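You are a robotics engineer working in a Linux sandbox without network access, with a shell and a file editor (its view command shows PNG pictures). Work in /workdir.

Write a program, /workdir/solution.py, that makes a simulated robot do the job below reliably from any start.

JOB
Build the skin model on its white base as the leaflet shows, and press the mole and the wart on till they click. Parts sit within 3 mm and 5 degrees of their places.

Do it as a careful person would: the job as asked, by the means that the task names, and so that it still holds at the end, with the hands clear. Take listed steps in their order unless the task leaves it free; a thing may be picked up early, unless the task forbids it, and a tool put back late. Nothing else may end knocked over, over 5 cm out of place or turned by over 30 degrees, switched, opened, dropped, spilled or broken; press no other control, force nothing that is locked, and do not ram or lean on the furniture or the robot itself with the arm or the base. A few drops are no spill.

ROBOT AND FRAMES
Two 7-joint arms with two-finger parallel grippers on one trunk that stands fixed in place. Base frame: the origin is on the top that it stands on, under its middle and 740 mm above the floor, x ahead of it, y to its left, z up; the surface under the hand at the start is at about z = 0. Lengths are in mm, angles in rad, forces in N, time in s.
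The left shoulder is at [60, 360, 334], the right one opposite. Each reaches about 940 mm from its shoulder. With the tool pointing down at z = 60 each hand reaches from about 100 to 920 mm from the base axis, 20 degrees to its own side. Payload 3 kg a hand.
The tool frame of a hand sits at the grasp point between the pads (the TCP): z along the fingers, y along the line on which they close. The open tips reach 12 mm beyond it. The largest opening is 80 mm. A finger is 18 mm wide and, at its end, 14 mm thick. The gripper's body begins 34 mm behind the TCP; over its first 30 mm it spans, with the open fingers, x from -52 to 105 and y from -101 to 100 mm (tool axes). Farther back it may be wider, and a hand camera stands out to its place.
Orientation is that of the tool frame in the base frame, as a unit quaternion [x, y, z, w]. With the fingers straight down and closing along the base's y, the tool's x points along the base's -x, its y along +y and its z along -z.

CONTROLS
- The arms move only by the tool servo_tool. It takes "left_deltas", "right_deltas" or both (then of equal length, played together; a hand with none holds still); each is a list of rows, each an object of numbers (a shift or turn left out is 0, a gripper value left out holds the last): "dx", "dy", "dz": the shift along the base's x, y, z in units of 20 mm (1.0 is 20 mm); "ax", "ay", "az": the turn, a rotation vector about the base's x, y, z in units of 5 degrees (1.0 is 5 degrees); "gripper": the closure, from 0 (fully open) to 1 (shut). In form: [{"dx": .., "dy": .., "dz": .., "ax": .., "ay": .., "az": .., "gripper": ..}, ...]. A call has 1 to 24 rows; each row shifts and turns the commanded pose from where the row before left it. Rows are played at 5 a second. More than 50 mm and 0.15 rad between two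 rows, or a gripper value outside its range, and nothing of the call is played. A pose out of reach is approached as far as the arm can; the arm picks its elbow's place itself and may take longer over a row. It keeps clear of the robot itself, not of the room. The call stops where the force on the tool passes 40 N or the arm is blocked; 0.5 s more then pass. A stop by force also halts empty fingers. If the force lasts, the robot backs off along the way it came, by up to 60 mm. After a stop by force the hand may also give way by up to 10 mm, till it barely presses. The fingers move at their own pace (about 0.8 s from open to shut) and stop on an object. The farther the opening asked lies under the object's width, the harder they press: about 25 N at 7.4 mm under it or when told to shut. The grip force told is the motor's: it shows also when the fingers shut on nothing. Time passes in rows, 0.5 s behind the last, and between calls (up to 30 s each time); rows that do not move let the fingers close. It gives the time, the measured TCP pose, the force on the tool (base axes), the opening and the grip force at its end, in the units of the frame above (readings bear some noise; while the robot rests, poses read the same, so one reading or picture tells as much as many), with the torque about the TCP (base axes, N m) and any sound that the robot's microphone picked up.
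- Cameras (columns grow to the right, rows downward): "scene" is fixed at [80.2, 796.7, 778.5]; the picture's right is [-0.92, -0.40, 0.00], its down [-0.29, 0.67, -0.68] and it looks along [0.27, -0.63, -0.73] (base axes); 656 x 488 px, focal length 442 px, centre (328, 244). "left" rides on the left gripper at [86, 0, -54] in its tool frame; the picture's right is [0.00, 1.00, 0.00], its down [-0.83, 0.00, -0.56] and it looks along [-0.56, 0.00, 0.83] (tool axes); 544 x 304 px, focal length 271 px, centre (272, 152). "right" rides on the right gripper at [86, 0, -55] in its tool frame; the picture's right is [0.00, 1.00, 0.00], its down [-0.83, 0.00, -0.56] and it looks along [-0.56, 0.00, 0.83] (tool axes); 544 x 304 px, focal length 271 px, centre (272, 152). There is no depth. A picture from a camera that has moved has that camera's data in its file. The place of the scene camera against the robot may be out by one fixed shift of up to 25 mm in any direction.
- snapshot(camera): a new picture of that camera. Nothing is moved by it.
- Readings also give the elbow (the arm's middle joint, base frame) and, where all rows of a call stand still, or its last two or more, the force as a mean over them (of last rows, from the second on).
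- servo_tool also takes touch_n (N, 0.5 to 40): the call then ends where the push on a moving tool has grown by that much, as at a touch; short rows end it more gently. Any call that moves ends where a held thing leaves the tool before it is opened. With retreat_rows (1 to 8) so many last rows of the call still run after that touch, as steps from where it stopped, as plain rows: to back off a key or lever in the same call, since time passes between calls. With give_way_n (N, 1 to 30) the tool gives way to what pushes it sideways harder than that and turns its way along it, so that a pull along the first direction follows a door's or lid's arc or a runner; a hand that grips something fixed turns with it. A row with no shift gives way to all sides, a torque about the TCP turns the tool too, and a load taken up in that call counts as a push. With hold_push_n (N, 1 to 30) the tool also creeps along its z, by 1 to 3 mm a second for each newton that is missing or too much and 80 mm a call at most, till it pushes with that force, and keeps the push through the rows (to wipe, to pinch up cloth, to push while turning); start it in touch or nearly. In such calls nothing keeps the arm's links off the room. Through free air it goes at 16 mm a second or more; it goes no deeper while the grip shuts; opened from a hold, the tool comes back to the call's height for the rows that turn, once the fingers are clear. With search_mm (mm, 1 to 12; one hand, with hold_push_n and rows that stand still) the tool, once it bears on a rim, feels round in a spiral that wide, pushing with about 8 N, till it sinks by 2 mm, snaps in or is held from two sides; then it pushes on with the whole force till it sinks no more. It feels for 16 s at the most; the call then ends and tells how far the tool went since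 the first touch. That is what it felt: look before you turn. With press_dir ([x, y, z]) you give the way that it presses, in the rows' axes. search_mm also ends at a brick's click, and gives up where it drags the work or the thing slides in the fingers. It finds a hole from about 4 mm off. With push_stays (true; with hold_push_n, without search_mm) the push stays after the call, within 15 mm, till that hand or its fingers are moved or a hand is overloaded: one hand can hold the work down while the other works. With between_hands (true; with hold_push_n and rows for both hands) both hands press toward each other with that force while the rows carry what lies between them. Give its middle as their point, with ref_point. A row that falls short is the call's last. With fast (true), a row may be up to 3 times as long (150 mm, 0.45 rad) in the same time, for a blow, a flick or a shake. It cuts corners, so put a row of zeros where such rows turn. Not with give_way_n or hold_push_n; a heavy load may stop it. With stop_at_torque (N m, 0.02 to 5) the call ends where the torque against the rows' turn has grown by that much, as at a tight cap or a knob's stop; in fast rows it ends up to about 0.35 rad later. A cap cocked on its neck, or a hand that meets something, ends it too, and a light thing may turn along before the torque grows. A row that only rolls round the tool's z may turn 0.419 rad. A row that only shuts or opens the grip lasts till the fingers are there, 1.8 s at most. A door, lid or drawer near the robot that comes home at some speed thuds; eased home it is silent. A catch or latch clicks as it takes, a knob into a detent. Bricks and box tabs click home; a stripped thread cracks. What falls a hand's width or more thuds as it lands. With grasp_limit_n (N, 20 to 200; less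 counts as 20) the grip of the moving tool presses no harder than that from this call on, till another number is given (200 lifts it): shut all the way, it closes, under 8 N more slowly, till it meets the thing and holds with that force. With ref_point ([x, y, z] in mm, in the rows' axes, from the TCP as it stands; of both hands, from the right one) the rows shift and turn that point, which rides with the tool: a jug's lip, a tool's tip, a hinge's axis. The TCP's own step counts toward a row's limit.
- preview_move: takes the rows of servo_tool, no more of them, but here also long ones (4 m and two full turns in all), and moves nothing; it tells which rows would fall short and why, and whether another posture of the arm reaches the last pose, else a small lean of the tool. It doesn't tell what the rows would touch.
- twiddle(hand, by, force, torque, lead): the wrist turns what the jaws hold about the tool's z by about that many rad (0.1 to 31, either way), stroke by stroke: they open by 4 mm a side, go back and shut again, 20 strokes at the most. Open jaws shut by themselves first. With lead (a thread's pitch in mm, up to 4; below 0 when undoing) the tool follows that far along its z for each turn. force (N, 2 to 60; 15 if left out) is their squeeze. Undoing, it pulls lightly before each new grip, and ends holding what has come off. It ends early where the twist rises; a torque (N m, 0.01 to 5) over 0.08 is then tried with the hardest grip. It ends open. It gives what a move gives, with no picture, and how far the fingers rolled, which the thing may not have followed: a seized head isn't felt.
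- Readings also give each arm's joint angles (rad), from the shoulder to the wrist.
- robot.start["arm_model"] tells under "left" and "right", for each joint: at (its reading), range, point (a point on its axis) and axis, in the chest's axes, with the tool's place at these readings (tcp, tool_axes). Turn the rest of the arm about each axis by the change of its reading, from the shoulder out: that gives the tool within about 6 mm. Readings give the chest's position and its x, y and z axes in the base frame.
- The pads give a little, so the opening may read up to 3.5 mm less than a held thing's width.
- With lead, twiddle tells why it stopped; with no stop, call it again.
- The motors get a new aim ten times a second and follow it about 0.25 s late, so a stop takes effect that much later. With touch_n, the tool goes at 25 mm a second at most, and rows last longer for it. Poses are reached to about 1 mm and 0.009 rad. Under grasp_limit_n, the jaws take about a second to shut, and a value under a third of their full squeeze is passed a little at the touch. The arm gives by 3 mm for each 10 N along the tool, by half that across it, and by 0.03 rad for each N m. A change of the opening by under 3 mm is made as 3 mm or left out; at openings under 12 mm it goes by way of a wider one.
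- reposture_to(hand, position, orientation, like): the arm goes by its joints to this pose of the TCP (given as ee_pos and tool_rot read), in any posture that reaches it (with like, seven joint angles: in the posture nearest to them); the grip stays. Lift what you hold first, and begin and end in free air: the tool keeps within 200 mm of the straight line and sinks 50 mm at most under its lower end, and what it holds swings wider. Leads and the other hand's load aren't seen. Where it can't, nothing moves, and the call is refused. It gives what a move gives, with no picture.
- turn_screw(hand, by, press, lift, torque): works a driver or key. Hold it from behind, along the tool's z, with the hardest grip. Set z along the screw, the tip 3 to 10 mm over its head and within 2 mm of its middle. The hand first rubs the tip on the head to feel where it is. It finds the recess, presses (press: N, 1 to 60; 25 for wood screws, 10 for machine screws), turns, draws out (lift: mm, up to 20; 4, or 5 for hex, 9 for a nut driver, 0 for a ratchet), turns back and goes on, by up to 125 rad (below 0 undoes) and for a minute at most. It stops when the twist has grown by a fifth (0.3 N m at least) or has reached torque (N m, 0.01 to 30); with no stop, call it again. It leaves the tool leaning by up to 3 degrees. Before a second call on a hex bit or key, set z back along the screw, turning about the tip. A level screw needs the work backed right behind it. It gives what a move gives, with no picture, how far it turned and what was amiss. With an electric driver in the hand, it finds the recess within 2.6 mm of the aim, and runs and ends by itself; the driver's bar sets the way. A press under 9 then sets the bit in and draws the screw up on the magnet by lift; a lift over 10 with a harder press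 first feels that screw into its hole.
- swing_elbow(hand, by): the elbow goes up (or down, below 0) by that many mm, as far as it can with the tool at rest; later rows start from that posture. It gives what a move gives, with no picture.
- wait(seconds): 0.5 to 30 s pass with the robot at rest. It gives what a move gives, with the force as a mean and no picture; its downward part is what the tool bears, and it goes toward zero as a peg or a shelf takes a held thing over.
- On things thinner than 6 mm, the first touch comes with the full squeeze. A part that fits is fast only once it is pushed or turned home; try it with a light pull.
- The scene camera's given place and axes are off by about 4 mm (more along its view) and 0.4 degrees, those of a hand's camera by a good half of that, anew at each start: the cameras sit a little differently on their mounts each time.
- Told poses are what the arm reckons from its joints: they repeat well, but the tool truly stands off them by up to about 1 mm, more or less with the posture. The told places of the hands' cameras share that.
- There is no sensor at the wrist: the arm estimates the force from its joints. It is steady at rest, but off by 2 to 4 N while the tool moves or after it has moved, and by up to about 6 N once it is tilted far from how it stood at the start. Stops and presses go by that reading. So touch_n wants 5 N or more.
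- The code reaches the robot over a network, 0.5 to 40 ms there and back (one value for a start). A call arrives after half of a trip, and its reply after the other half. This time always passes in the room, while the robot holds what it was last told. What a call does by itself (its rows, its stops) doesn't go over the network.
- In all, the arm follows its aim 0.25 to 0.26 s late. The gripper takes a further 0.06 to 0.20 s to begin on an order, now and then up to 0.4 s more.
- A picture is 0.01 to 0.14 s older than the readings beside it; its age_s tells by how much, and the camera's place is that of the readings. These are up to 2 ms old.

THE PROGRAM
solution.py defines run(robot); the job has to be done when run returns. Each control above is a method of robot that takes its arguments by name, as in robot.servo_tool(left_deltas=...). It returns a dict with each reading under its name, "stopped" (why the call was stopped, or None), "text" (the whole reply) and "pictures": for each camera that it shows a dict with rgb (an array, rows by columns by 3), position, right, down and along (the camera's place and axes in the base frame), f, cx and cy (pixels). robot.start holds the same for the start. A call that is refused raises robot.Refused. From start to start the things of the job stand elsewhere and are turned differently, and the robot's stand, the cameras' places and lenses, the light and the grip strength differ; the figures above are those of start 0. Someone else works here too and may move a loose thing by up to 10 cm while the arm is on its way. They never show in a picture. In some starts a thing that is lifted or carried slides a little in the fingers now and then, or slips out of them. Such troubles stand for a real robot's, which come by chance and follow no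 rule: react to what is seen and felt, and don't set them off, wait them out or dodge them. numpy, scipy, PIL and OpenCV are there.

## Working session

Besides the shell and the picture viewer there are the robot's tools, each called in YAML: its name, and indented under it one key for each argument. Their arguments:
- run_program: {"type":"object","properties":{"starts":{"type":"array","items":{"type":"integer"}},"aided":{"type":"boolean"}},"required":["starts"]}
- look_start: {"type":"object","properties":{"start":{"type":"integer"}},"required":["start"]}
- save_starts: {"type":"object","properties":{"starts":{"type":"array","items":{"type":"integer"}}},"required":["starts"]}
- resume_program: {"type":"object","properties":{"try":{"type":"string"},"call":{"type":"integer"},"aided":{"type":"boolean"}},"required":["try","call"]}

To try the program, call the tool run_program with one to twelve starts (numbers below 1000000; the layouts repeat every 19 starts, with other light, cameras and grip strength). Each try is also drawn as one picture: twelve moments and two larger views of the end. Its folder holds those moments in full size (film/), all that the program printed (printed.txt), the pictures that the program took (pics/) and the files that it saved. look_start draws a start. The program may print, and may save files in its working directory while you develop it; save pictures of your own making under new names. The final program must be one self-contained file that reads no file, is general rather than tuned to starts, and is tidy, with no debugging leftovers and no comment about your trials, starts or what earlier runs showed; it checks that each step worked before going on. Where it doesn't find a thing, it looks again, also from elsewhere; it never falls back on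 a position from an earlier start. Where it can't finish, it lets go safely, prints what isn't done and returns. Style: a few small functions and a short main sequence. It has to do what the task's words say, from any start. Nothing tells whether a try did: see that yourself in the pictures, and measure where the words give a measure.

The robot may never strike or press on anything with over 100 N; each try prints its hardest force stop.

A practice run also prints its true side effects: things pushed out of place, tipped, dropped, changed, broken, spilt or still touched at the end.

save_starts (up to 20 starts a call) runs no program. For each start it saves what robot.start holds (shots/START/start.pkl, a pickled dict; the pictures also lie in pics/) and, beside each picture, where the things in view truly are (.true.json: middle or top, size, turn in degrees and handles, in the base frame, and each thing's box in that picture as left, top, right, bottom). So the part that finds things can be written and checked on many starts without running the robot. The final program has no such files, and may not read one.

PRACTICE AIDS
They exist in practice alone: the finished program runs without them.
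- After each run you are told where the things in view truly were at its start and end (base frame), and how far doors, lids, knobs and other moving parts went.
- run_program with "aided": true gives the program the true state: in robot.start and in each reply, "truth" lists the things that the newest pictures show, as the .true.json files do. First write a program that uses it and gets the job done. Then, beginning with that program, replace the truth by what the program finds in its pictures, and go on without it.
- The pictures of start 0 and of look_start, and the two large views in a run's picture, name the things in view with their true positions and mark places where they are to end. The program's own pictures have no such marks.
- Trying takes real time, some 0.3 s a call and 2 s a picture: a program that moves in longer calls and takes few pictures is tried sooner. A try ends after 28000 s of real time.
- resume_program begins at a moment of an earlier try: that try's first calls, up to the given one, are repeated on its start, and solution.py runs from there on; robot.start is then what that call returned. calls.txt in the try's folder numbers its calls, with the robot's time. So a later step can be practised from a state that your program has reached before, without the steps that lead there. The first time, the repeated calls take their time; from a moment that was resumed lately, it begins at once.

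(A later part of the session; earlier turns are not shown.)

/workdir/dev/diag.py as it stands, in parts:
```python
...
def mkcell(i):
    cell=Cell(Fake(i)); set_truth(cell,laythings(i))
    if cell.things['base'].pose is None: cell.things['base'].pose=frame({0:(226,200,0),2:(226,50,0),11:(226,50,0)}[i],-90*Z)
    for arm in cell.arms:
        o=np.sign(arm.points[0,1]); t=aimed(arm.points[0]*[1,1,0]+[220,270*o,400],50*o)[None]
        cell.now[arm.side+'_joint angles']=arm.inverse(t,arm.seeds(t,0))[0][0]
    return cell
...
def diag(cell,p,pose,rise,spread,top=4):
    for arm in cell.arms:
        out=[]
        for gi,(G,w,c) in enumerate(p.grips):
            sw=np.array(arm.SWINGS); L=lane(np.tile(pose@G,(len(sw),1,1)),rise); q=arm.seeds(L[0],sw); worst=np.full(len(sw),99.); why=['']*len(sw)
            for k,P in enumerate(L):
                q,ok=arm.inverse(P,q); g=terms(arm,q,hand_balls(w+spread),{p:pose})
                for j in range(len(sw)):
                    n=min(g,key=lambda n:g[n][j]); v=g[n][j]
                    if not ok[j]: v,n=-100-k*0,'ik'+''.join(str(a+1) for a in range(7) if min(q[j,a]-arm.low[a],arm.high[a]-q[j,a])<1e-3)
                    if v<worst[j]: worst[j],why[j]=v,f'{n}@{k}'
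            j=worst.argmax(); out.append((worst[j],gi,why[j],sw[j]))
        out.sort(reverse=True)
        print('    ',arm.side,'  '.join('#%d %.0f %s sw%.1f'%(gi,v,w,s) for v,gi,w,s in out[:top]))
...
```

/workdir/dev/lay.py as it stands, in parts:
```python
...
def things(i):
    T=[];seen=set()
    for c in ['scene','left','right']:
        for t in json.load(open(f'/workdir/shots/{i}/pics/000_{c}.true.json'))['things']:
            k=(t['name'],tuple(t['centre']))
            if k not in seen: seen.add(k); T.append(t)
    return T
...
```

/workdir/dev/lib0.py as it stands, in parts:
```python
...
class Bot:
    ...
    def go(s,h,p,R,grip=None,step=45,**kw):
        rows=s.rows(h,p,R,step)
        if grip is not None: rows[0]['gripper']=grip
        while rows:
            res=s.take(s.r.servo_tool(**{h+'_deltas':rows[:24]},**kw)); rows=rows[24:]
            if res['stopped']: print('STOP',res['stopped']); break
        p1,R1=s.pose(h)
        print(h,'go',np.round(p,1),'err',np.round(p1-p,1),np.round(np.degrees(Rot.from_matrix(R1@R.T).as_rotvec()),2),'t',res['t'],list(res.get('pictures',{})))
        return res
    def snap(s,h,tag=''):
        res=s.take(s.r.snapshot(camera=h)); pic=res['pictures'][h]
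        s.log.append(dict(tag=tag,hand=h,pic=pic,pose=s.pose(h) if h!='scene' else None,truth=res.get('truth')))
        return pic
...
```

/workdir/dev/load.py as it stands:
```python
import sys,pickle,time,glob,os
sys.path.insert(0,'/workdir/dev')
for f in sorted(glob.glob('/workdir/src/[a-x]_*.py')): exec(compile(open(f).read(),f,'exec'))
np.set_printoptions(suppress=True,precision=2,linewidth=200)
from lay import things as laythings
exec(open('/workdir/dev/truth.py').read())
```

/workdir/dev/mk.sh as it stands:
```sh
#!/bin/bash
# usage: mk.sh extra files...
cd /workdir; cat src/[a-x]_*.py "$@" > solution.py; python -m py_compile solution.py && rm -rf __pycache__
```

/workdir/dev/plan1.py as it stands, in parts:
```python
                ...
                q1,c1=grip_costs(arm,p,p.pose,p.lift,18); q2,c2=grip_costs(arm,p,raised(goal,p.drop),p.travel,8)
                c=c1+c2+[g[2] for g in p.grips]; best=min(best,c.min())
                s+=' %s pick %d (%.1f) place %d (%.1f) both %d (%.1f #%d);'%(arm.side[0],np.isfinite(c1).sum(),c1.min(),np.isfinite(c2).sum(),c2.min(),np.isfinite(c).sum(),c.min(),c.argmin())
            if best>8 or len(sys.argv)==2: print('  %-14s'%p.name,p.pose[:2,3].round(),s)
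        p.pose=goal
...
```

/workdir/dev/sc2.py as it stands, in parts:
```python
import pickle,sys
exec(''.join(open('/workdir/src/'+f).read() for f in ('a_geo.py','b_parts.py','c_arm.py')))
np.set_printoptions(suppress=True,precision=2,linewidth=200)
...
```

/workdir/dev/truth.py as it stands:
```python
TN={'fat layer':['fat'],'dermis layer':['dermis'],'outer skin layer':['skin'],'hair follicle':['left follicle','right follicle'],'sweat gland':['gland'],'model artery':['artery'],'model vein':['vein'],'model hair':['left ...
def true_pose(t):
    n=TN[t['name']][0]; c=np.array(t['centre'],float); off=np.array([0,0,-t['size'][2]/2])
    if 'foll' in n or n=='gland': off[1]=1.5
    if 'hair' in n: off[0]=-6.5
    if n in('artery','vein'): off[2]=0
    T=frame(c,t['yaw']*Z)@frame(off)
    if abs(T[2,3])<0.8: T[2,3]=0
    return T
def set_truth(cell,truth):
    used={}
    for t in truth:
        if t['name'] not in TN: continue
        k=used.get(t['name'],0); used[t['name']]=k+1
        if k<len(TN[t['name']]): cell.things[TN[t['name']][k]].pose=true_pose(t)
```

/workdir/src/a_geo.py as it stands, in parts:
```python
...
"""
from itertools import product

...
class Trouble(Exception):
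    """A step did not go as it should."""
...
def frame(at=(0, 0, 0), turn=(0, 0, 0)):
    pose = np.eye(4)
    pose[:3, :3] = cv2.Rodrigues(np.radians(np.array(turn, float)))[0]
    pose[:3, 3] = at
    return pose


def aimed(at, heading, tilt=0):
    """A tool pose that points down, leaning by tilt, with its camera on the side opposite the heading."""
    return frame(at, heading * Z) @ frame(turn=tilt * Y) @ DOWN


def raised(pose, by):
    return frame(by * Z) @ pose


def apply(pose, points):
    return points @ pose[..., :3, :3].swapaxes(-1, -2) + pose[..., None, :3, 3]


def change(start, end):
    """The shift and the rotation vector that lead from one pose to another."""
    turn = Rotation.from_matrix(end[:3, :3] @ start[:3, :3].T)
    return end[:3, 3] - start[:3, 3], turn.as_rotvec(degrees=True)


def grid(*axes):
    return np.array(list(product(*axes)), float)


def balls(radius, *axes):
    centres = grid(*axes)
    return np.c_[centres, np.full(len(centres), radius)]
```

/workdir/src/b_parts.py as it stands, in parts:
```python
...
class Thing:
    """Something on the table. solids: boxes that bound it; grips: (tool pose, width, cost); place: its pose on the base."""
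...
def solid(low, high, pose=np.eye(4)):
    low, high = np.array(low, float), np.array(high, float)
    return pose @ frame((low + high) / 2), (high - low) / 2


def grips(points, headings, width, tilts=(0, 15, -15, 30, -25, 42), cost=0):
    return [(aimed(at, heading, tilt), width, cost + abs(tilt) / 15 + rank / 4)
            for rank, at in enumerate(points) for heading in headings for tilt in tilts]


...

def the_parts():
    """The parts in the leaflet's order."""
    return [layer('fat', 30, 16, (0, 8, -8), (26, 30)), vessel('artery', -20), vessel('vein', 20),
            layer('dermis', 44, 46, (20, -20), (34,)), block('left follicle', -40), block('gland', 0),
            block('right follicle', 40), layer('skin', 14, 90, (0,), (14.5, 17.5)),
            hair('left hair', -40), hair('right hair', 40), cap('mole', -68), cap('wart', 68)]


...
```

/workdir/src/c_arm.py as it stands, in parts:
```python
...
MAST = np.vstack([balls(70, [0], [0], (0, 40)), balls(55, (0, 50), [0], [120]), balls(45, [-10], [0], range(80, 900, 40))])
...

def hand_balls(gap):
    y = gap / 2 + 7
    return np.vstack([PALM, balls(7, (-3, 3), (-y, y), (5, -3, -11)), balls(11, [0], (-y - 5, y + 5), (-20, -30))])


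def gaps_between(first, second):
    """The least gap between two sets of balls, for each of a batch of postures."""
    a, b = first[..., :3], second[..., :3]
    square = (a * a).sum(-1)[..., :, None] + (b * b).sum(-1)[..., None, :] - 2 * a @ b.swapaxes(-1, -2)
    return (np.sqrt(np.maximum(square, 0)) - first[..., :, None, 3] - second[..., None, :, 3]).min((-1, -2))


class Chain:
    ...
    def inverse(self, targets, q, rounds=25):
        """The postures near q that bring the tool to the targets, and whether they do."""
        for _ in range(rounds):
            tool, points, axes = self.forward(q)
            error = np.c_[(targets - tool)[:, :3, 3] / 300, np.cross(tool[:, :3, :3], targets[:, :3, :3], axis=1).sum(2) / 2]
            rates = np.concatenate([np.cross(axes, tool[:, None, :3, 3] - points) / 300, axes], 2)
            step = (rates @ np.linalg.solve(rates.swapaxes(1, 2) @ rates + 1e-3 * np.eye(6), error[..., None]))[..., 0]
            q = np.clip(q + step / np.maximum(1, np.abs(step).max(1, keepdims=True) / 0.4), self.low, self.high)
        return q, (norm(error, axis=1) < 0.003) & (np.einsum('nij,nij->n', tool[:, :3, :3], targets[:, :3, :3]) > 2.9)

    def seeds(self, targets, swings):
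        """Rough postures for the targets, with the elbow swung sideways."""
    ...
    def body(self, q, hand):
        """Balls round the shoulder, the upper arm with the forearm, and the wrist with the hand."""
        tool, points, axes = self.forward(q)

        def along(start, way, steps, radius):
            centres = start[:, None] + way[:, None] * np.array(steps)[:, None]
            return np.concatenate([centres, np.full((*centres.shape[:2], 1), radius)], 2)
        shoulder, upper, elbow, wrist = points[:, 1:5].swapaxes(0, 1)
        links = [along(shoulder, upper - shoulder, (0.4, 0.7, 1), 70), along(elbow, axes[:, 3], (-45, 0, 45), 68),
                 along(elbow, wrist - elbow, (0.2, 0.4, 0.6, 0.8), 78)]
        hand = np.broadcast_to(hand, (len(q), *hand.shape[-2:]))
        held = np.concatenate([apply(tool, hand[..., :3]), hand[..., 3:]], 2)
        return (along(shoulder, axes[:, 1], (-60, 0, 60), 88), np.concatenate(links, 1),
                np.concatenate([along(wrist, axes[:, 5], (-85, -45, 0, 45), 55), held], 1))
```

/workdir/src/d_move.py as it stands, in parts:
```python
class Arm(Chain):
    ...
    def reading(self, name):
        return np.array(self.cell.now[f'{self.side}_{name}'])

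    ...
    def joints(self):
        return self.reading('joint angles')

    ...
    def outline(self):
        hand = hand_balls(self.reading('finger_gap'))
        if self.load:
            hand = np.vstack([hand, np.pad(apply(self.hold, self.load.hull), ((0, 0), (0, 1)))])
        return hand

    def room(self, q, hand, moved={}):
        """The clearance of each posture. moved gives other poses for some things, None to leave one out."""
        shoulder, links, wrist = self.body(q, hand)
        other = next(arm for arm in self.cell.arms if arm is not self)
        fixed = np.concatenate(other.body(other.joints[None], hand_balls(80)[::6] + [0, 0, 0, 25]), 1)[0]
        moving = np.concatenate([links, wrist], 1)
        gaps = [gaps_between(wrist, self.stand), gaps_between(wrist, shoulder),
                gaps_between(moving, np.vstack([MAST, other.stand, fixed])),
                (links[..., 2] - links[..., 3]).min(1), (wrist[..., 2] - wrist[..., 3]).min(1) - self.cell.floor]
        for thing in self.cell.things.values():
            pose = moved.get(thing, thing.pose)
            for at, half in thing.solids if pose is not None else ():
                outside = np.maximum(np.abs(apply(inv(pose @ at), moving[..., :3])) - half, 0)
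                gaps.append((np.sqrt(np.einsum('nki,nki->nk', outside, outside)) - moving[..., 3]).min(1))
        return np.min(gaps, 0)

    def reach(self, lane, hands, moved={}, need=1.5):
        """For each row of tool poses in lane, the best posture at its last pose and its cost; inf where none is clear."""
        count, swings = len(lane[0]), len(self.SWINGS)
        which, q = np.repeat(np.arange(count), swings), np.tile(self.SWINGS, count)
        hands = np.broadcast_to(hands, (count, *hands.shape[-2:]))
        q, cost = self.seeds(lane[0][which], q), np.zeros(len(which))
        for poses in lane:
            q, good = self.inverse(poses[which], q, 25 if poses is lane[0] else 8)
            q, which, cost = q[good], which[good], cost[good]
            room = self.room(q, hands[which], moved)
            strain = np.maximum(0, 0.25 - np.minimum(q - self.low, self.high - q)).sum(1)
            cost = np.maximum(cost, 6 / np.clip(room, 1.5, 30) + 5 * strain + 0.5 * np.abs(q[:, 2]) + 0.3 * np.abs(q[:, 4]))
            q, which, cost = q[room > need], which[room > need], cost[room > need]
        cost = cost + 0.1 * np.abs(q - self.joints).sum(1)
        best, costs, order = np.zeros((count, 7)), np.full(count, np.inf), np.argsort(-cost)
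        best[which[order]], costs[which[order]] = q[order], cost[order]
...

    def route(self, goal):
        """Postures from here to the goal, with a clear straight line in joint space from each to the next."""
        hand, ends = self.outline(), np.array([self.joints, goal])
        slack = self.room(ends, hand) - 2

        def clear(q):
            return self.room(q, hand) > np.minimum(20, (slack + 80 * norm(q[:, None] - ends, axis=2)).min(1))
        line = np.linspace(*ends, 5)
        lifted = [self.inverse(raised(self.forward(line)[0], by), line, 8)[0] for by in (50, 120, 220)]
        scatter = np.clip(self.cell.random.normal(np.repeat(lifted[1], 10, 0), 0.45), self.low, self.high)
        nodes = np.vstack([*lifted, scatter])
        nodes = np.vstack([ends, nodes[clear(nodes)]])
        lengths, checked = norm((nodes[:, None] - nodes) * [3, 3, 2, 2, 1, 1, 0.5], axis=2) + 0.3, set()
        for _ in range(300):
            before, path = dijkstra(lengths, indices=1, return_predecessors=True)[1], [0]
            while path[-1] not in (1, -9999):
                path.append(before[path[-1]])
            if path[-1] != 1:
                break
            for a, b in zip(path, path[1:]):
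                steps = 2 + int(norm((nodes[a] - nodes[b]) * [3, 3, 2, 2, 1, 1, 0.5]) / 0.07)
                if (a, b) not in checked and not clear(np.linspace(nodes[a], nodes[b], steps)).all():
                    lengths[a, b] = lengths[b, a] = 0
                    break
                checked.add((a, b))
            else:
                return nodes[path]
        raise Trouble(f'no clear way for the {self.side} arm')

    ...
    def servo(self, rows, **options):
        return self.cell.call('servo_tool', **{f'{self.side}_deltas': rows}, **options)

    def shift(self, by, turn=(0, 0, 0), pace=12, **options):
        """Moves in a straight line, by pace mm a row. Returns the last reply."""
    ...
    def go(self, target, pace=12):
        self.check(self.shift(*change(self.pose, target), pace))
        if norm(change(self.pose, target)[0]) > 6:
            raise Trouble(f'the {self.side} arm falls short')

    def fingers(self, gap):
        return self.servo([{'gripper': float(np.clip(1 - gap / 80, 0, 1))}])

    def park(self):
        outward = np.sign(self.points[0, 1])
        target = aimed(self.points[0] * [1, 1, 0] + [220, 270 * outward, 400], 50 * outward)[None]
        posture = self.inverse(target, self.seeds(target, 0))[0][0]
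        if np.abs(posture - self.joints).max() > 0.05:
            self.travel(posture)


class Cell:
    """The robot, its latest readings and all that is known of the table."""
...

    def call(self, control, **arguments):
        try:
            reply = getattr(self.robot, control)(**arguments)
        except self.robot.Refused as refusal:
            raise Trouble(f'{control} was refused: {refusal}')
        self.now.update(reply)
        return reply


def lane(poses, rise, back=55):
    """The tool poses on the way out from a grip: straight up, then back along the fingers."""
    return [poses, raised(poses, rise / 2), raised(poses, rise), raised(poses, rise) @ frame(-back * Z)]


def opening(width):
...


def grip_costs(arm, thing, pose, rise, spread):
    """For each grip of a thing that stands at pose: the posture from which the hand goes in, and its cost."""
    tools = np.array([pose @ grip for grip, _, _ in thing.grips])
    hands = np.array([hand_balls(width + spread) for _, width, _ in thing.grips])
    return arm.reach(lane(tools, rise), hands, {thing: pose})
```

View /workdir/v/pole.png

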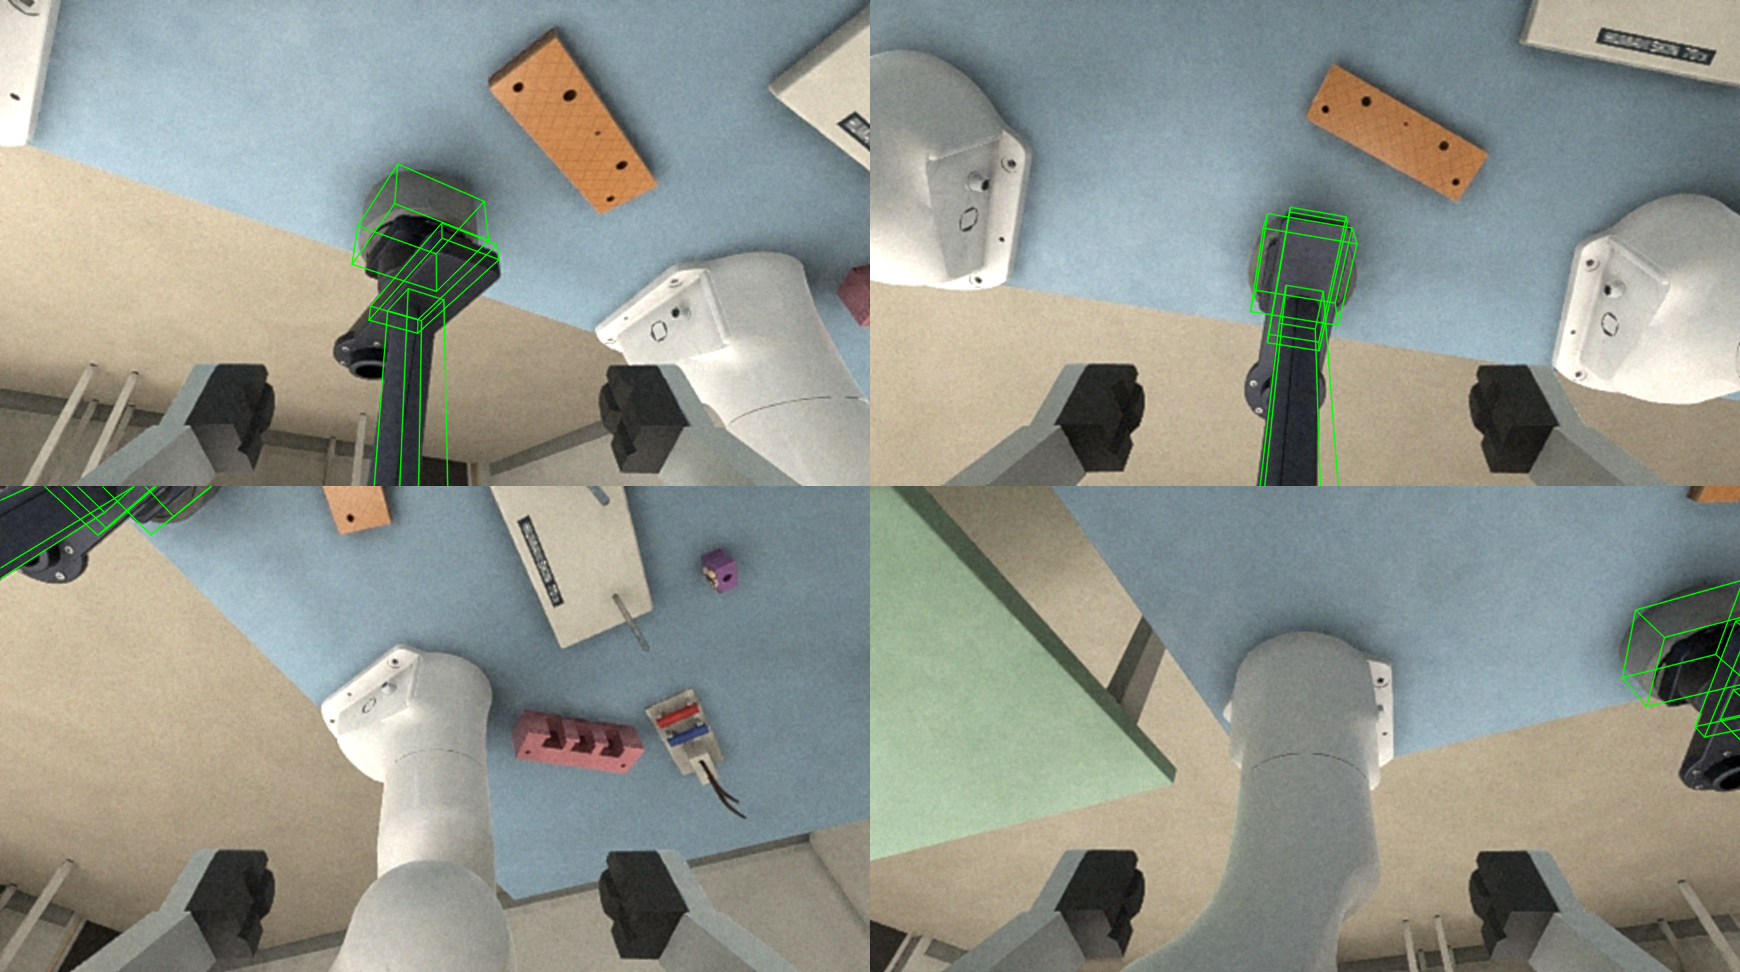

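```bash
cd /workdir/src && python - <<'E'
s=open('c_arm.py').read()
a=s.index("MAST = "); b=s.index("def hand_balls")
s=s[:a]+'''MAST = np.vstack([balls(50, [0], [0], (20, 55)), balls(17, (30, 47, 64), (-10, 10), [88]),
                  [(10 - 0.13 * z, 0, z, 32) for z in range(100, 900, 25)]])
STAND = np.vstack([balls(99, [0], [0], range(20, 150, 25)), balls(90, [0], [0], range(180, 340, 30)), balls(85, [-80], (-45, 45), [10])])


'''+s[b:]
s=s.replace("""            step = (rates @ np.linalg.solve(rates.swapaxes(1, 2) @ rates + 1e-3 * np.eye(6), error[..., None]))[..., 0]
""","""            for _ in range(2):  # the second time without the joints that push against their ends
                step = (rates @ np.linalg.solve(rates.swapaxes(1, 2) @ rates + 1e-3 * np.eye(6), error[..., None]))[..., 0]
                rates[(q >= self.high) & (step > 0) | (q <= self.low) & (step < 0)] = 0
""")
open('c_arm.py','w').write(s)

s=open('a_geo.py').read()
s=s.replace("from itertools import product","from collections import namedtuple\nfrom itertools import product")
open('a_geo.py','w').write(s)

s=open('b_parts.py').read()
a=s.index("def grips("); b=s.index("def the_parts")
s=s[:a]+'''Grip = namedtuple('Grip', 'pose width cost kind')
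TILTS = (0, 12, -12, 24, -23, 35, -33, 45)


def grips(points, headings, width, cost=0, tilts=TILTS):
    return [(aimed(at, heading, tilt), width, cost + abs(tilt) / 15 + rank / 4)
            for rank, at in enumerate(points) for heading in headings for tilt in tilts]


def alike(holds, turns=((np.eye(4), 0),)):
    """The grips, repeated by each of the part's symmetries. Grips of one kind hold it alike."""
    return [Grip(turn @ pose, width, cost + extra, kind) for kind, (pose, width, cost) in enumerate(holds) for turn, extra in turns]


def layer(name, height, level, xs, zs):
    holds = [hold for x in xs for hold in grips([(x, 0, z) for z in zs], (0, 180), 50, (x / 20) ** 2)]
    return Thing(name, [solid((-80, -25, 0), (80, 25, height))], alike(holds), frame((0, 8, level)), 123 - level)


def vessel(name, x):
    holds = grips([(0, 0, 7), (0, 0, 10)], [0], 50, tilts=[0])
    holds += grips([(0, y, 8) for y in (0, 10, -10, 19, -19)], [90], 14, 3)
    turns = [(frame(turn=flip * Z) @ frame(turn=roll * Y), abs(roll) / 15) for flip in (0, 180) for roll in TILTS]
    return Thing(name, [solid((-6, -25, -6), (6, 25, 6))], alike(holds, turns), frame((x, 8, 46)), 12, 7)


def block(name, x):
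    holds = grips([(0, 0, 35), (0, 0, 38)], (90, -90), 28.6) + grips([(0, 0, 24)], (90, -90), 28.6, 1)
    holds += grips([(0, -1.5, 22)], (0, 180), 19.5, 2)
    return Thing(name, [solid((-14.3, -11.3, 0), (14.3, 8.3, 34))], alike(holds), frame((x, -3.85, 56)), 28, 13)


def hair(name, x):
    solids = [solid((-3.5, -3.5, 0), (4.5, 3.5, 70)), solid((-2, -3.2, 70), (10, 3.2, 84)), solid((4, -3, 84), (16.5, 3, 96))]
    return Thing(name, solids, alike(grips([(0, 0, 66), (1, 0, 71), (3, 0, 77)], (0, 180), 7)), frame((x, -3.85, 66)), 46, lift=40)


def cap(name, x):
    holds = grips([(0, 0, 14), (0, 0, 17), (0, 0, 20)], [0], 22)
    turns = [(frame(turn=yaw * Z), 0) for yaw in range(0, 360, 15)]
    return Thing(name, [solid((-9, -9, 0), (9, 9, 16))], alike(holds, turns), frame((x, 18, 104)), 20)


'''+s[b:]
s=s.replace("layer('fat', 30, 16, (0, 8, -8), (26, 30))","layer('fat', 30, 16, (0, 8, -8, 20, -20, 36, -36, 60, -60), (26, 30))").replace("(20, -20), (34,))","(20, -20, 62, -62), (34, 42))").replace("90, (0,), (14.5, 17.5))","90, (0, 20, -20, 40, -40, 60, -60), (14.5, 17.5, 20))")
open('b_parts.py','w').write(s)

s=open('d_move.py').read()
a=s.index("    def room("); b=s.index("    def route(")
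s=s[:a]+'''    def room(self, q, hand, moved={}):
        """The clearance of each posture."""
        shoulder, links, wrist = self.body(q, hand)
        other = next(arm for arm in self.cell.arms if arm is not self)
        fixed = np.concatenate(other.body(other.joints[None], hand_balls(80)[::6] + [0, 0, 0, 25]), 1)[0]
        moving = np.concatenate([links, wrist], 1)
        return np.min([gaps_between(wrist, self.stand), gaps_between(wrist, shoulder), gaps_between(links, other.stand),
                       gaps_between(moving, fixed), self.cell.room(moving, moved),
                       (wrist[..., 2] - wrist[..., 3]).min(1) - self.cell.floor], 0)

    def reach(self, lane, hands, moved={}, need=1.5):
        """For each way through the poses of lane, the best posture at its last pose and its cost; inf where none is clear."""
        count = len(lane[0])
        which, hands = np.arange(count), np.broadcast_to(hands, (count, *hands.shape[-2:]))
        for poses in lane:
            which = which[self.cell.room(placed(poses[which], hands[which]), moved) > need]
        q, which = np.tile(self.SWINGS, len(which)), np.repeat(which, len(self.SWINGS))
        q, cost = self.seeds(lane[0][which], q), np.zeros(len(which))
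        for poses in lane:
            q, good = self.inverse(poses[which], q, 20 if poses is lane[0] else 6)
            q, which, cost = q[good], which[good], cost[good]
            room = self.room(q, hands[which], moved)
            strain = np.maximum(0, 0.25 - np.minimum(q - self.low, self.high - q)).sum(1)
            cost = np.maximum(cost, 6 / np.clip(room, 1.5, 30) + 5 * strain + 0.5 * np.abs(q[:, 2]) + 0.3 * np.abs(q[:, 4]))
            q, which, cost = q[room > need], which[room > need], cost[room > need]
        cost = cost + 0.1 * np.abs(q - self.joints).sum(1)
        best, costs, order = np.zeros((count, 7)), np.full(count, np.inf), np.argsort(-cost)
        best[which[order]], costs[which[order]] = q[order], cost[order]
        return best, costs

'''+s[b:]
s=s.replace('''    def call(self, control''','''    def room(self, spheres, moved={}):
        """How far each batch of balls is from the table and all on it. moved gives other poses for things, or None."""
        gaps = [(spheres[..., 2] - spheres[..., 3]).min(1), gaps_between(spheres[:, -len(hand_balls(0)):], self.stands),
                gaps_between(spheres, MAST)]
        for thing in self.things.values():
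            pose = moved.get(thing, thing.pose)
            for at, half in thing.solids if pose is not None else ():
                outside = np.maximum(np.abs(apply(inv(pose @ at), spheres[..., :3])) - half, 0)
                gaps.append((np.sqrt(np.einsum('nki,nki->nk', outside, outside)) - spheres[..., 3]).min(1))
        return np.min(gaps, 0)

    def call(self, control''')
s=s.replace("gaps = [(spheres[..., 2] - spheres[..., 3]).min(1), gaps_between(spheres[:, -len(hand_balls(0)):], self.stands),\n                gaps_between(spheres, MAST)]","gaps = [(spheres[..., 2] - spheres[..., 3]).min(1), gaps_between(spheres, MAST)]")
s=s.replace("gaps_between(links, other.stand),\n                       gaps_between(moving, fixed),","gaps_between(moving, np.vstack([other.stand, fixed])),\n                      ")
a=s.index("def grip_costs")
s=s[:a]+'''def grip_costs(arm, thing, pose, rise, spread):
    """For each grip of a thing that stands at pose: the posture from which the hand goes in, and its cost."""
    tools = np.array([pose @ grip.pose for grip in thing.grips])
    hands = np.array([hand_balls(grip.width + spread) for grip in thing.grips])
    postures, costs = arm.reach(lane(tools, rise), hands, {thing: pose})
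    return postures, costs + [grip.cost / 2 for grip in thing.grips]

'''
open('d_move.py','w').write(s)
s=open('c_arm.py').read()
s=s.replace('''        hand = np.broadcast_to(hand, (len(q), *hand.shape[-2:]))
        held = np.concatenate([apply(tool, hand[..., :3]), hand[..., 3:]], 2)
''','').replace("55), held], 1))","55), placed(tool, hand)], 1))")
s=s.replace("def gaps_between","""def placed(poses, spheres):
    spheres = np.broadcast_to(spheres, (len(poses), *spheres.shape[-2:]))
    return np.concatenate([apply(poses, spheres[..., :3]), spheres[..., 3:]], 2)


def gaps_between""")
s=s.replace("(-60, 0, 60), 88)","(-60, 0, 60), 84)")
open('c_arm.py','w').write(s)

s=open('../dev/plan1.py').read()
s=s.replace("c=c1+c2+[g[2] for g in p.grips];","k=np.array([g.kind for g in p.grips]); c=c1+np.array([c2[k==j].min() for j in range(k.max()+1)])[k];")
s=s.replace("if best>8 or","if best>9 or")
open('../dev/plan1.py','w').write(s)
s=open('../dev/diag.py').read()
s=s.replace("(G,w,c) in","(G,w,c,_) in")
open('../dev/diag.py','w').write(s)
E
cd /workdir; (python dev/plan1.py 0 1 2 3 4 5 6 7 8 9 > /tmp/a.txt & python dev/plan1.py 10 11 12 13 14 15 16 17 18 > /tmp/b.txt; wait); cat /tmp/a.txt /tmp/b.txt
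```

```text
== layout 0 [226. 200.]
  gland          [189. 437.]  l pick 1 (4.4) place 5 (4.0) both 0 (inf #0); r pick 0 (inf) place 13 (2.2) both 0 (inf #0);
  time 15.9
== layout 1 [276.  50.]
  right follicle [236. 468.]  l pick 13 (3.0) place 15 (2.1) both 0 (inf #0); r pick 0 (inf) place 15 (2.1) both 0 (inf #0);
  time 14.9
== layout 2 [226.  50.]
  time 17.6
== layout 3 [276.  50.]
  time 19.6
== layout 4 [276. -50.]
  time 18.7
== layout 5 [276. -50.]
  time 19.4
== layout 6 [276.  50.]
  fat            [134. 214.]  l pick 2 (8.5) place 52 (2.3) both 0 (inf #0); r pick 20 (4.3) place 50 (2.1) both 0 (inf #0);
  time 18.4
== layout 7 [ 276. -150.]
  dermis         [  95. -554.]  l pick 0 (inf) place 54 (2.4) both 0 (inf #0); r pick 17 (3.8) place 39 (3.5) both 1 (19.8 #89);
  time 15.2
== layout 8 [276. -50.]
  time 13.7
== layout 9 [ 276. -250.]
  artery         [ 323. -524.]  l pick 0 (inf) place 20 (2.0) both 0 (inf #0); r pick 84 (4.1) place 11 (6.0) both 39 (10.3 #496);
  dermis         [ 195. -505.]  l pick 0 (inf) place 42 (2.5) both 0 (inf #0); r pick 14 (3.2) place 15 (5.6) both 5 (11.7 #36);
  right hair     [ 342. -662.]  l pick 0 (inf) place 7 (2.9) both 0 (inf #0); r pick 28 (1.0) place 0 (inf) both 0 (inf #0);
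  time 15.1
== layout 10 [226. -50.]
  artery         [ 264. -333.]  l pick 8 (5.4) place 35 (1.9) both 8 (11.4 #465); r pick 8 (5.4) place 34 (3.0) both 8 (11.8 #496);
  time 14.5
== layout 11 [226.  50.]
  time 14.6
== layout 12 [276. 150.]
  time 19.4
== layout 13 [276. -50.]
  dermis         [ 217. -425.]  l pick 2 (4.8) place 56 (2.4) both 0 (inf #0); r pick 3 (6.3) place 55 (2.4) both 0 (inf #0);
  left follicle  [ 283. -209.]  l pick 5 (2.4) place 15 (2.1) both 0 (inf #0); r pick 2 (4.8) place 15 (2.1) both 0 (inf #0);
  time 16.9
== layout 14 [276. -50.]
  dermis         [ 232. -340.]  l pick 0 (inf) place 56 (2.4) both 0 (inf #0); r pick 4 (8.4) place 55 (2.4) both 0 (inf #0);
  time 17.7
== layout 15 [276. 250.]
  time 16.5
== layout 16 [226. 300.]
  fat            [400. 607.]  l pick 248 (1.0) place 2 (9.4) both 2 (16.7 #231); r pick 0 (inf) place 2 (4.3) both 0 (inf #0);
  artery         [330.  65.]  l pick 157 (1.1) place 7 (6.5) both 43 (10.9 #272); r pick 193 (2.0) place 8 (6.2) both 55 (10.6 #472);
  dermis         [142.  62.]  l pick 17 (2.7) place 4 (9.1) both 0 (inf #0); r pick 55 (1.8) place 10 (3.4) both 0 (inf #0);
  left follicle  [ 124. -182.]  l pick 6 (2.2) place 0 (inf) both 0 (inf #0); r pick 4 (3.9) place 1 (3.4) both 0 (inf #0);
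  gland          [370. 400.]  l pick 37 (1.8) place 2 (4.3) both 0 (inf #0); r pick 4 (2.7) place 5 (3.0) both 0 (inf #0);
  right follicle [272. 539.]  l pick 33 (3.0) place 0 (inf) both 0 (inf #0); r pick 0 (inf) place 3 (2.8) both 0 (inf #0);
  skin           [ 35. 553.]  l pick 77 (3.5) place 17 (6.1) both 0 (inf #0); r pick 0 (inf) place 67 (3.4) both 0 (inf #0);
  left hair      [338. -30.]  l pick 37 (1.2) place 0 (inf) both 0 (inf #0); r pick 37 (1.2) place 0 (inf) both 0 (inf #0);
  time 12.9
== layout 17 [276. 250.]
  skin           [343. 462.]  l pick 153 (2.1) place 93 (4.4) both 14 (13.3 #189); r pick 0 (inf) place 232 (2.0) both 0 (inf #0);
  time 15.4
== layout 18 [276. 250.]
  fat            [190. 593.]  l pick 112 (2.2) place 3 (6.2) both 0 (inf #0); r pick 0 (inf) place 54 (2.2) both 0 (inf #0);
  time 14.7
```

```bash
cd /workdir/src && python - <<'E'
s=open('b_parts.py').read()
s=s.replace("""    return Thing(name, solids, alike(grips([(0, 0, 66), (1, 0, 71), (3, 0, 77)], (0, 180), 7)), frame((x, -3.85, 66)), 46, lift=40)""",
"""    holds = grips([(0, 0, 66), (1, 0, 71), (3, 0, 77)], (0, 180), 7) + grips([(0, 0, 56)], range(0, 360, 30), 7, 4, (35, 45, -33))
    return Thing(name, solids, alike(holds), frame((x, -3.85, 66)), 46, lift=40)""")
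open('b_parts.py','w').write(s)
E
cat > f_plan.py <<'E'

# ---------------------------------------------------------------- choosing arms and grips

Way = namedtuple('Way', 'arm grip start target end final cost')  # start and end are the postures over the two ends


def ways_home(arm, part, goal):
    """For each kind of grip, the cheapest grip of that kind at the goal: (cost, grip, posture)."""
    postures, costs = grip_costs(arm, part, raised(goal, part.drop), part.travel, 8)
    order = [i for i in np.argsort(-costs) if costs[i] < np.inf]
    return {part.grips[i].kind: (costs[i], part.grips[i], postures[i]) for i in order}


def ways_up(arm, part):
    postures, costs = grip_costs(arm, part, part.pose, part.lift, 18)
    return [(costs[i], part.grips[i], postures[i]) for i in np.argsort(costs) if costs[i] < np.inf]


def free_spots(cell, part):
    """Poses in which the part could stand on the table, clear of everything."""
    spots = np.array([frame((x, y, -part.hull[:, 2].min()), yaw * Z)
                      for x, y, yaw in grid(range(250, 551, 50), range(-450, 451, 50), range(0, 360, 45))])
    outline = np.c_[part.hull[::3, :2], np.full((len(part.hull[::3]), 2), (45, 40))]
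    return spots[cell.room(placed(spots, outline), {part: None}) > 1]


def stage_costs(arm, part, spots, holds, spread):
    """For each spot, the best of these grips: (cost, index, posture)."""
    tools = (spots[:, None] @ np.array([grip.pose for _, grip, _ in holds])).reshape(-1, 4, 4)
    hands = np.tile([hand_balls(grip.width + spread) for _, grip, _ in holds], (len(spots), 1, 1))
    postures, costs = arm.reach(lane(tools, part.lift), hands, {part: None})
    costs = costs.reshape(len(spots), -1) + [cost for cost, _, _ in holds]
    best = costs.argmin(1)
    return costs.min(1), best, postures.reshape(len(spots), -1, 7)[np.arange(len(spots)), best]


def relay(cell, part, ups, homes):
    """The best way to set the part down where one of the arms can take it on to its place."""
    spots = free_spots(cell, part)
    spots = spots[np.argsort(norm(spots[:, :2, 3] - (part.pose[:2, 3] + (400, 0)) / 2, axis=1) + cell.random.uniform(0, 300, len(spots)))[:100]]
    onward = np.full(len(spots), np.inf)
    for arm in (arm for arm in cell.arms if homes[arm]):
        onward = np.minimum(onward, stage_costs(arm, part, spots, sorted(homes[arm].values(), key=lambda home: home[0])[:4], 18)[0])
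    for arm in (arm for arm in cell.arms if ups[arm]):
        costs, best, postures = stage_costs(arm, part, raised(spots, 1), ups[arm][:4], 12)
        i = np.argmin(costs + onward)
        _, grip, start = ups[arm][best[i]]
        yield Way(arm, grip, start, spots[i], postures[i], False, costs[i] + onward[i])


def choose(cell, part, goal):
    """The best way to bring the part to its goal, or at least nearer to it."""
    ups, homes = {arm: ways_up(arm, part) for arm in cell.arms}, {arm: ways_home(arm, part, goal) for arm in cell.arms}
    ways = []
    for arm in cell.arms:
        for cost, grip, start in ups[arm]:
            if grip.kind in homes[arm]:
                more, twin, end = homes[arm][grip.kind]
                ways.append(Way(arm, grip, start, goal @ twin.pose @ inv(grip.pose), end, True, cost + more))
    if min([way.cost for way in ways], default=np.inf) > 9:
        ways += relay(cell, part, ups, homes)
    way = min(ways, key=lambda way: way.cost, default=None)
    if way is None or way.cost == np.inf:
        raise Trouble(f'no way to bring the {part.name} to its place')
    return way

E
cat > ../dev/plan2.py <<'E'
exec(open('/workdir/dev/diag.py').read().split("if __name__")[0])
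def gd(g):
    T=g.pose; return 'at%s close%s z%s'%(T[:3,3].round(),T[:3,1].round(1),T[:3,2].round(1))
for i in map(int,sys.argv[1:]):
    cell=mkcell(i); t0=time.time(); print('== layout',i)
    for p in cell.parts:
        goal=cell.things['base'].pose@p.place
        for k in range(3 if p.pose is not None else 0):
            try: w=choose(cell,p,goal)
            except Trouble as e: print('  !!',e); break
            if w.cost>7 or not w.final or k: print('  %-14s'%p.name,p.pose[:2,3].round(),w.arm.side,'%.1f'%w.cost,gd(w.grip),'HOME' if w.final else w.target[:2,3])
            p.pose=w.target
            if w.final: break
        p.pose=goal
    print('  time %.0f'%(time.time()-t0))
E
cd /workdir; (python dev/plan2.py 0 1 2 3 4 5 6 7 8 9 > /tmp/a.txt & python dev/plan2.py 10 11 12 13 14 15 16 17 18 > /tmp/b.txt; wait); cat /tmp/a.txt /tmp/b.txt
```

```text
== layout 0
  gland          [189. 437.] left 8.2 at[ 0. -2. 22.] close[-0. -1.  0.] z[ 0.7 -0.  -0.7] [350. 350.]
  gland          [350. 350.] right 3.6 at[ 0.  0. 38.] close[1. 0. 0.] z[ 0.  0. -1.] HOME
  right follicle [261. 578.] left 8.2 at[ 0.  0. 38.] close[-1.  0.  0.] z[-0.  -0.4 -0.9] HOME
  mole           [141. 501.] left 7.0 at[ 0.  0. 20.] close[0.5 0.9 0. ] z[-0.6  0.4 -0.7] HOME
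  time 19
== layout 1
  right follicle [236. 468.] left 6.4 at[ 0.  0. 35.] close[-1.  0.  0.] z[-0.  -0.7 -0.7] [350. 350.]
  right follicle [350. 350.] right 3.5 at[ 0.  0. 38.] close[-1.  0.  0.] z[ 0.  0. -1.] HOME
  time 18
== layout 2
  time 19
== layout 3
  time 21
== layout 4
  left follicle  [ 273. -394.] right 7.3 at[ 0.  0. 38.] close[1. 0. 0.] z[-0.   0.6 -0.8] HOME
  time 18
== layout 5
  time 20
== layout 6
  fat            [134. 214.] right 8.2 at[36.  0. 26.] close[0. 1. 0.] z[-0.4  0.  -0.9] [ 400. -100.]
  fat            [ 400. -100.] right 3.6 at[ 8.  0. 26.] close[-0. -1.  0.] z[ 0.  0. -1.] HOME
  dermis         [128. -83.] right 7.8 at[-20.   0.  34.] close[0. 1. 0.] z[-0.2  0.  -1. ] HOME
  time 23
== layout 7
  dermis         [  95. -554.] right 7.7 at[20.  0. 42.] close[0. 1. 0.] z[-0.6  0.  -0.8] [ 450. -350.]
  dermis         [ 450. -350.] left 4.3 at[-20.   0.  34.] close[0. 1. 0.] z[ 0.  0. -1.] HOME
  right hair     [ 395. -500.] right 7.5 at[ 3.  0. 77.] close[0. 1. 0.] z[ 0.2  0.  -1. ] HOME
  time 19
== layout 8
  time 14
== layout 9
  artery         [ 323. -524.] right 10.2 at[-2.  0. 10.] close[-0. -1.  0.] z[ 0.2 -0.  -1. ] [ 350. -100.]
  artery         [ 350. -100.] left 4.3 at[ 0.  0. 10.] close[0. 1. 0.] z[ 0.  0. -1.] HOME
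  vein           [ 329. -569.] right 7.7 at[-4.  0.  9.] close[-0. -1.  0.] z[ 0.4 -0.  -0.9] HOME
  dermis         [ 195. -505.] right 7.0 at[-20.   0.  42.] close[-0. -1.  0.] z[ 0.6 -0.  -0.8] [400. -50.]
  dermis         [400. -50.] left 4.1 at[-20.   0.  34.] close[0. 1. 0.] z[ 0.  0. -1.] HOME
  skin           [135. -62.] left 7.2 at[ 0.  0. 20.] close[-0. -1.  0.] z[ 0.6 -0.  -0.8] HOME
  left hair      [ 336. -618.] right 8.5 at[ 0.  0. 66.] close[-0. -1.  0.] z[ 0.4 -0.  -0.9] HOME
  right hair     [ 342. -662.] right 5.3 at[ 1.  0. 71.] close[0. 1. 0.] z[ 0.  0. -1.] [ 500. -350.]
  right hair     [ 500. -350.] left 5.0 at[ 0.  0. 66.] close[0. 1. 0.] z[ 0.4  0.  -0.9] HOME
  time 25
== layout 10
  artery         [ 264. -333.] left 11.4 at[ 2. 19.  8.] close[-1.   0.   0.2] z[-0.2 -0.4 -0.9] HOME
  left hair      [ 307. -418.] right 7.2 at[ 3.  0. 77.] close[-0. -1.  0.] z[-0.4  0.  -0.9] HOME
  right hair     [ 327. -458.] right 8.4 at[ 1.  0. 71.] close[0. 1. 0.] z[ 0.4  0.  -0.9] HOME
  time 18
== layout 11
  time 15
== layout 12
  time 19
== layout 13
  dermis         [ 217. -425.] left 8.6 at[-20.   0.  42.] close[-0. -1.  0.] z[ 0.6 -0.  -0.8] [400. 150.]
  dermis         [400. 150.] right 4.1 at[-20.   0.  34.] close[-0. -1.  0.] z[ 0.  0. -1.] HOME
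  left follicle  [ 283. -209.] left 6.0 at[ 0. -2. 22.] close[0. 1. 0.] z[ 0.  0. -1.] [450. -50.]
  left follicle  [450. -50.] right 3.2 at[ 0.  0. 38.] close[-1.  0.  0.] z[ 0.  0. -1.] HOME
  time 27
== layout 14
  dermis         [ 232. -340.] right 12.4 at[62.  0. 34.] close[0. 1. 0.] z[-0.7  0.  -0.7] [ 550. -450.]
  dermis         [ 550. -450.] right 4.1 at[-20.   0.  34.] close[-0. -1.  0.] z[ 0.  0. -1.] HOME
  time 21
== layout 15
  fat            [185. 641.] left 8.4 at[ 8.  0. 30.] close[-0. -1.  0.] z[-0.4  0.  -0.9] HOME
  time 16
== layout 16
  fat            [400. 607.] left 7.2 at[ 0.  0. 26.] close[0. 1. 0.] z[ 0.  0. -1.] [500. -50.]
  fat            [500. -50.] right 6.5 at[ 8.  0. 30.] close[-0. -1.  0.] z[-0.4  0.  -0.9] HOME
  artery         [330.  65.] right 10.6 at[ -0. -19.   8.] close[ 1. -0.  0.] z[ 0.   0.4 -0.9] HOME
  dermis         [142.  62.] right 6.8 at[20.  0. 34.] close[0. 1. 0.] z[ 0.  0. -1.] [ 450. -250.]
  dermis         [ 450. -250.] right 6.0 at[20.  0. 34.] close[-0. -1.  0.] z[-0.4  0.  -0.9] HOME
  left follicle  [ 124. -182.] left 7.5 at[ 0. -2. 22.] close[0. 1. 0.] z[ 0.  0. -1.] [ 350. -200.]
  left follicle  [ 350. -200.] right 5.7 at[ 0.  0. 38.] close[1. 0. 0.] z[ 0.  -0.4 -0.9] HOME
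  gland          [370. 400.] left 6.4 at[ 0.  0. 35.] close[1. 0. 0.] z[-0.   0.4 -0.9] [450. 300.]
  gland          [450. 300.] right 5.0 at[ 0.  0. 38.] close[1. 0. 0.] z[ 0.  -0.2 -1. ] HOME
  right follicle [272. 539.] left 7.4 at[ 0.  0. 35.] close[-1.  0.  0.] z[-0.  -0.7 -0.7] [350. 350.]
  right follicle [350. 350.] right 4.8 at[ 0.  0. 38.] close[1. 0. 0.] z[ 0.  -0.2 -1. ] HOME
  skin           [ 35. 553.] left 10.0 at[ 0.  0. 20.] close[-0. -1.  0.] z[ 0.7 -0.  -0.7] [400. 350.]
  skin           [400. 350.] right 6.8 at[20.  0. 20.] close[-0. -1.  0.] z[-0.4  0.  -0.9] HOME
  !! no way to bring the left hair to its place
  time 41
== layout 17
  fat            [136. 681.] left 8.5 at[ 8.  0. 30.] close[-0. -1.  0.] z[-0.4  0.  -0.9] HOME
  skin           [343. 462.] left 6.7 at[ 0.  0. 20.] close[-0. -1.  0.] z[ 0.4 -0.  -0.9] [400.  50.]
  skin           [400.  50.] right 3.7 at[ 0.  0. 20.] close[-0. -1.  0.] z[ 0.  0. -1.] HOME
  time 25
== layout 18
  fat            [190. 593.] left 6.1 at[ 0.  0. 30.] close[-0. -1.  0.] z[ 0.6 -0.  -0.8] [450.  50.]
  fat            [450.  50.] right 3.6 at[ 8.  0. 26.] close[-0. -1.  0.] z[ 0.  0. -1.] HOME
  gland          [378. 202.] left 8.3 at[ 0.  0. 38.] close[-1.  0.  0.] z[-0.  -0.7 -0.7] HOME
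  time 20
```

```bash
cd /workdir; cat > dev/e7.py <<'E'
import pickle,sys
LOG=[]
def snap(arm,tag):
    r=arm.cell.call('snapshot',camera=arm.side)
    LOG.append(dict(tag=tag,hand=arm.side,pic=r['pictures'][arm.side],pose=arm.pose,truth=r.get('truth'),gap=float(arm.reading('finger_gap')),hold=arm.hold,q=arm.joints))
    return r.get('truth') or []
def near_truth(part,truth,where):
    c=[t for t in truth if t['name'] in TN and part.name in TN[t['name']]]
    return min(c,key=lambda t:norm(true_pose(t)[:3,3]-where[:3,3])) if c else None
def tell(part,truth,where,tag):
    t=near_truth(part,truth,where)
    if t is None: print('   ',tag,'not in view'); return
    d,w=change(where,true_pose(t)); print('   ',tag,'off',d,'yaw %.1f'%w[2],'tilt',t['tilt'],'z',t['foot_top_z'])
def settle(arm,target):
    for k in range(4):
        d,w=change(arm.pose,target)
        if norm(d[:2])<0.3 and norm(w)<0.3: break
        arm.shift(d,w)
    d,w=change(arm.pose,target); print('    settled after',k,d,w)
def sound(r): return [l for l in r['text'].split('\n') if 'sound' in l.lower() or 'click' in l.lower() or 'thud' in l.lower()]
def lower(arm,depth,pace,touch=10):
    z0=arm.pose[2,3]; r=arm.shift(-depth*Z,pace=pace,touch_n=touch)
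    print('    lower %.1f of %.1f'%(z0-arm.pose[2,3],depth),'F',arm.reading('force'),'gap',arm.reading('finger_gap'),r['stopped'],sound(r)); return r
def move(cell,part,way):
    arm=way.arm
    for o in cell.arms:
        if o is not arm: o.park()
    arm.fingers(opening(way.grip.width)); arm.travel(way.start)
    tr=snap(arm,part.name+' pick hover'); tell(part,tr,part.pose,'before')
    t=near_truth(part,tr,part.pose)
    if t: part.pose=true_pose(t)
    contact=part.pose@way.grip.pose
    arm.go(raised(contact,part.lift)); tr=snap(arm,part.name+' over'); tell(part,tr,part.pose,'over')
    arm.go(raised(contact,8),pace=5); settle(arm,raised(contact,8)); lower(arm,8,1.5)
    arm.fingers(0); arm.servo([{}]*2)
    print('    gap',arm.reading('finger_gap'),'of',way.grip.width,'grip',arm.reading('gripper_force'),'F',arm.reading('force'))
    arm.load,arm.hold=part,inv(arm.pose)@part.pose
    arm.hold[1,3]=(inv(way.grip.pose))[1,3]
    tell(part,snap(arm,part.name+' gripped'),part.pose,'gripped'); part.pose=None
    arm.go(raised(contact,part.lift),pace=4); arm.go(lane(contact,part.lift)[-1]); arm.servo([{}]*3)
    print('    lifted F',arm.reading('force'),arm.reading('torque'))
    tell(part,snap(arm,part.name+' lifted'),arm.pose@arm.hold,'lifted')
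    arm.travel(way.end)
    tell(part,snap(arm,part.name+' put hover'),arm.pose@arm.hold,'carried')
    drop,travel=(part.drop,part.travel) if way.final else (0,part.lift)
    tool=raised(way.target,drop)@inv(arm.hold)
    arm.go(raised(tool,travel)); settle(arm,raised(tool,travel)); snap(arm,part.name+' above')
    first=min(travel,20); r=lower(arm,first,1)
    if not r['stopped'] and travel>first+4: r=lower(arm,travel-first-4,3)
    if not r['stopped']:
        left=arm.pose[2,3]-tool[2,3]+(0 if drop else 2)
        if left>0.3: r=lower(arm,left,0.7)
    if part.name in('mole','wart'):
        for k in range(12):
            r=arm.shift(-1.0*Z,pace=0.5); print('      press z %.1f'%(arm.pose[2,3]-tool[2,3]),arm.reading('force'),r['stopped'],sound(r))
            if sound(r) or arm.reading('force')[2]>32: print(r['text']); break
    print('    short by %.1f'%(arm.pose[2,3]-tool[2,3]),change(tool,arm.pose)[0])
    tell(part,snap(arm,part.name+' down'),way.target,'down')
    r=arm.fingers(way.grip.width+8); print('   ',sound(r)); arm.load=arm.hold=None; part.pose=way.target
    arm.go(raised(tool,travel),pace=5); arm.go(lane(tool,travel)[-1])
    tell(part,snap(arm,part.name+' placed'),way.target,'PLACED')
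def all_truth(cell):
    seen={}
    def add(tr):
        for t in tr: seen[(t['name'],tuple(t['centre']))]=t
    add(cell.robot.start['truth'])
    cell.floor=280
    for arm in cell.arms: arm.park()
    add(cell.call('snapshot',camera='scene')['truth'])
    for arm in cell.arms:
        s=np.sign(arm.points[0,1])
        for at,h,tl in (((430,420*s,430),20*s,25),((430,120*s,430),-20*s,25)):
            t=aimed(at,h,tl)[None]; arm.travel(arm.inverse(t,arm.seeds(t,0))[0][0]); add(snap(arm,'survey'))
        arm.park()
    cell.floor=0; set_truth(cell,list(seen.values()))
def run(robot):
    np.set_printoptions(suppress=True,precision=1,linewidth=200)
    cell=Cell(robot); all_truth(cell)
    try:
        for part in cell.parts:
            goal=cell.things['base'].pose@part.place
            for k in range(2):
                way=choose(cell,part,goal); print(part.name,way.arm.side,way.grip.pose[:3,3],way.grip.pose[:3,2],way.final,'t',cell.now['t'])
                move(cell,part,way)
                if way.final: break
        for arm in cell.arms: arm.park()
    except Trouble as e:
        print('TROUBLE',e); print(cell.now['text']); print(snap(way.arm,'trouble'))
    finally: pickle.dump(LOG,open('log.pkl','wb'))
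E
dev/mk.sh dev/truth.py dev/e7.py
```

```text
(no output)
```

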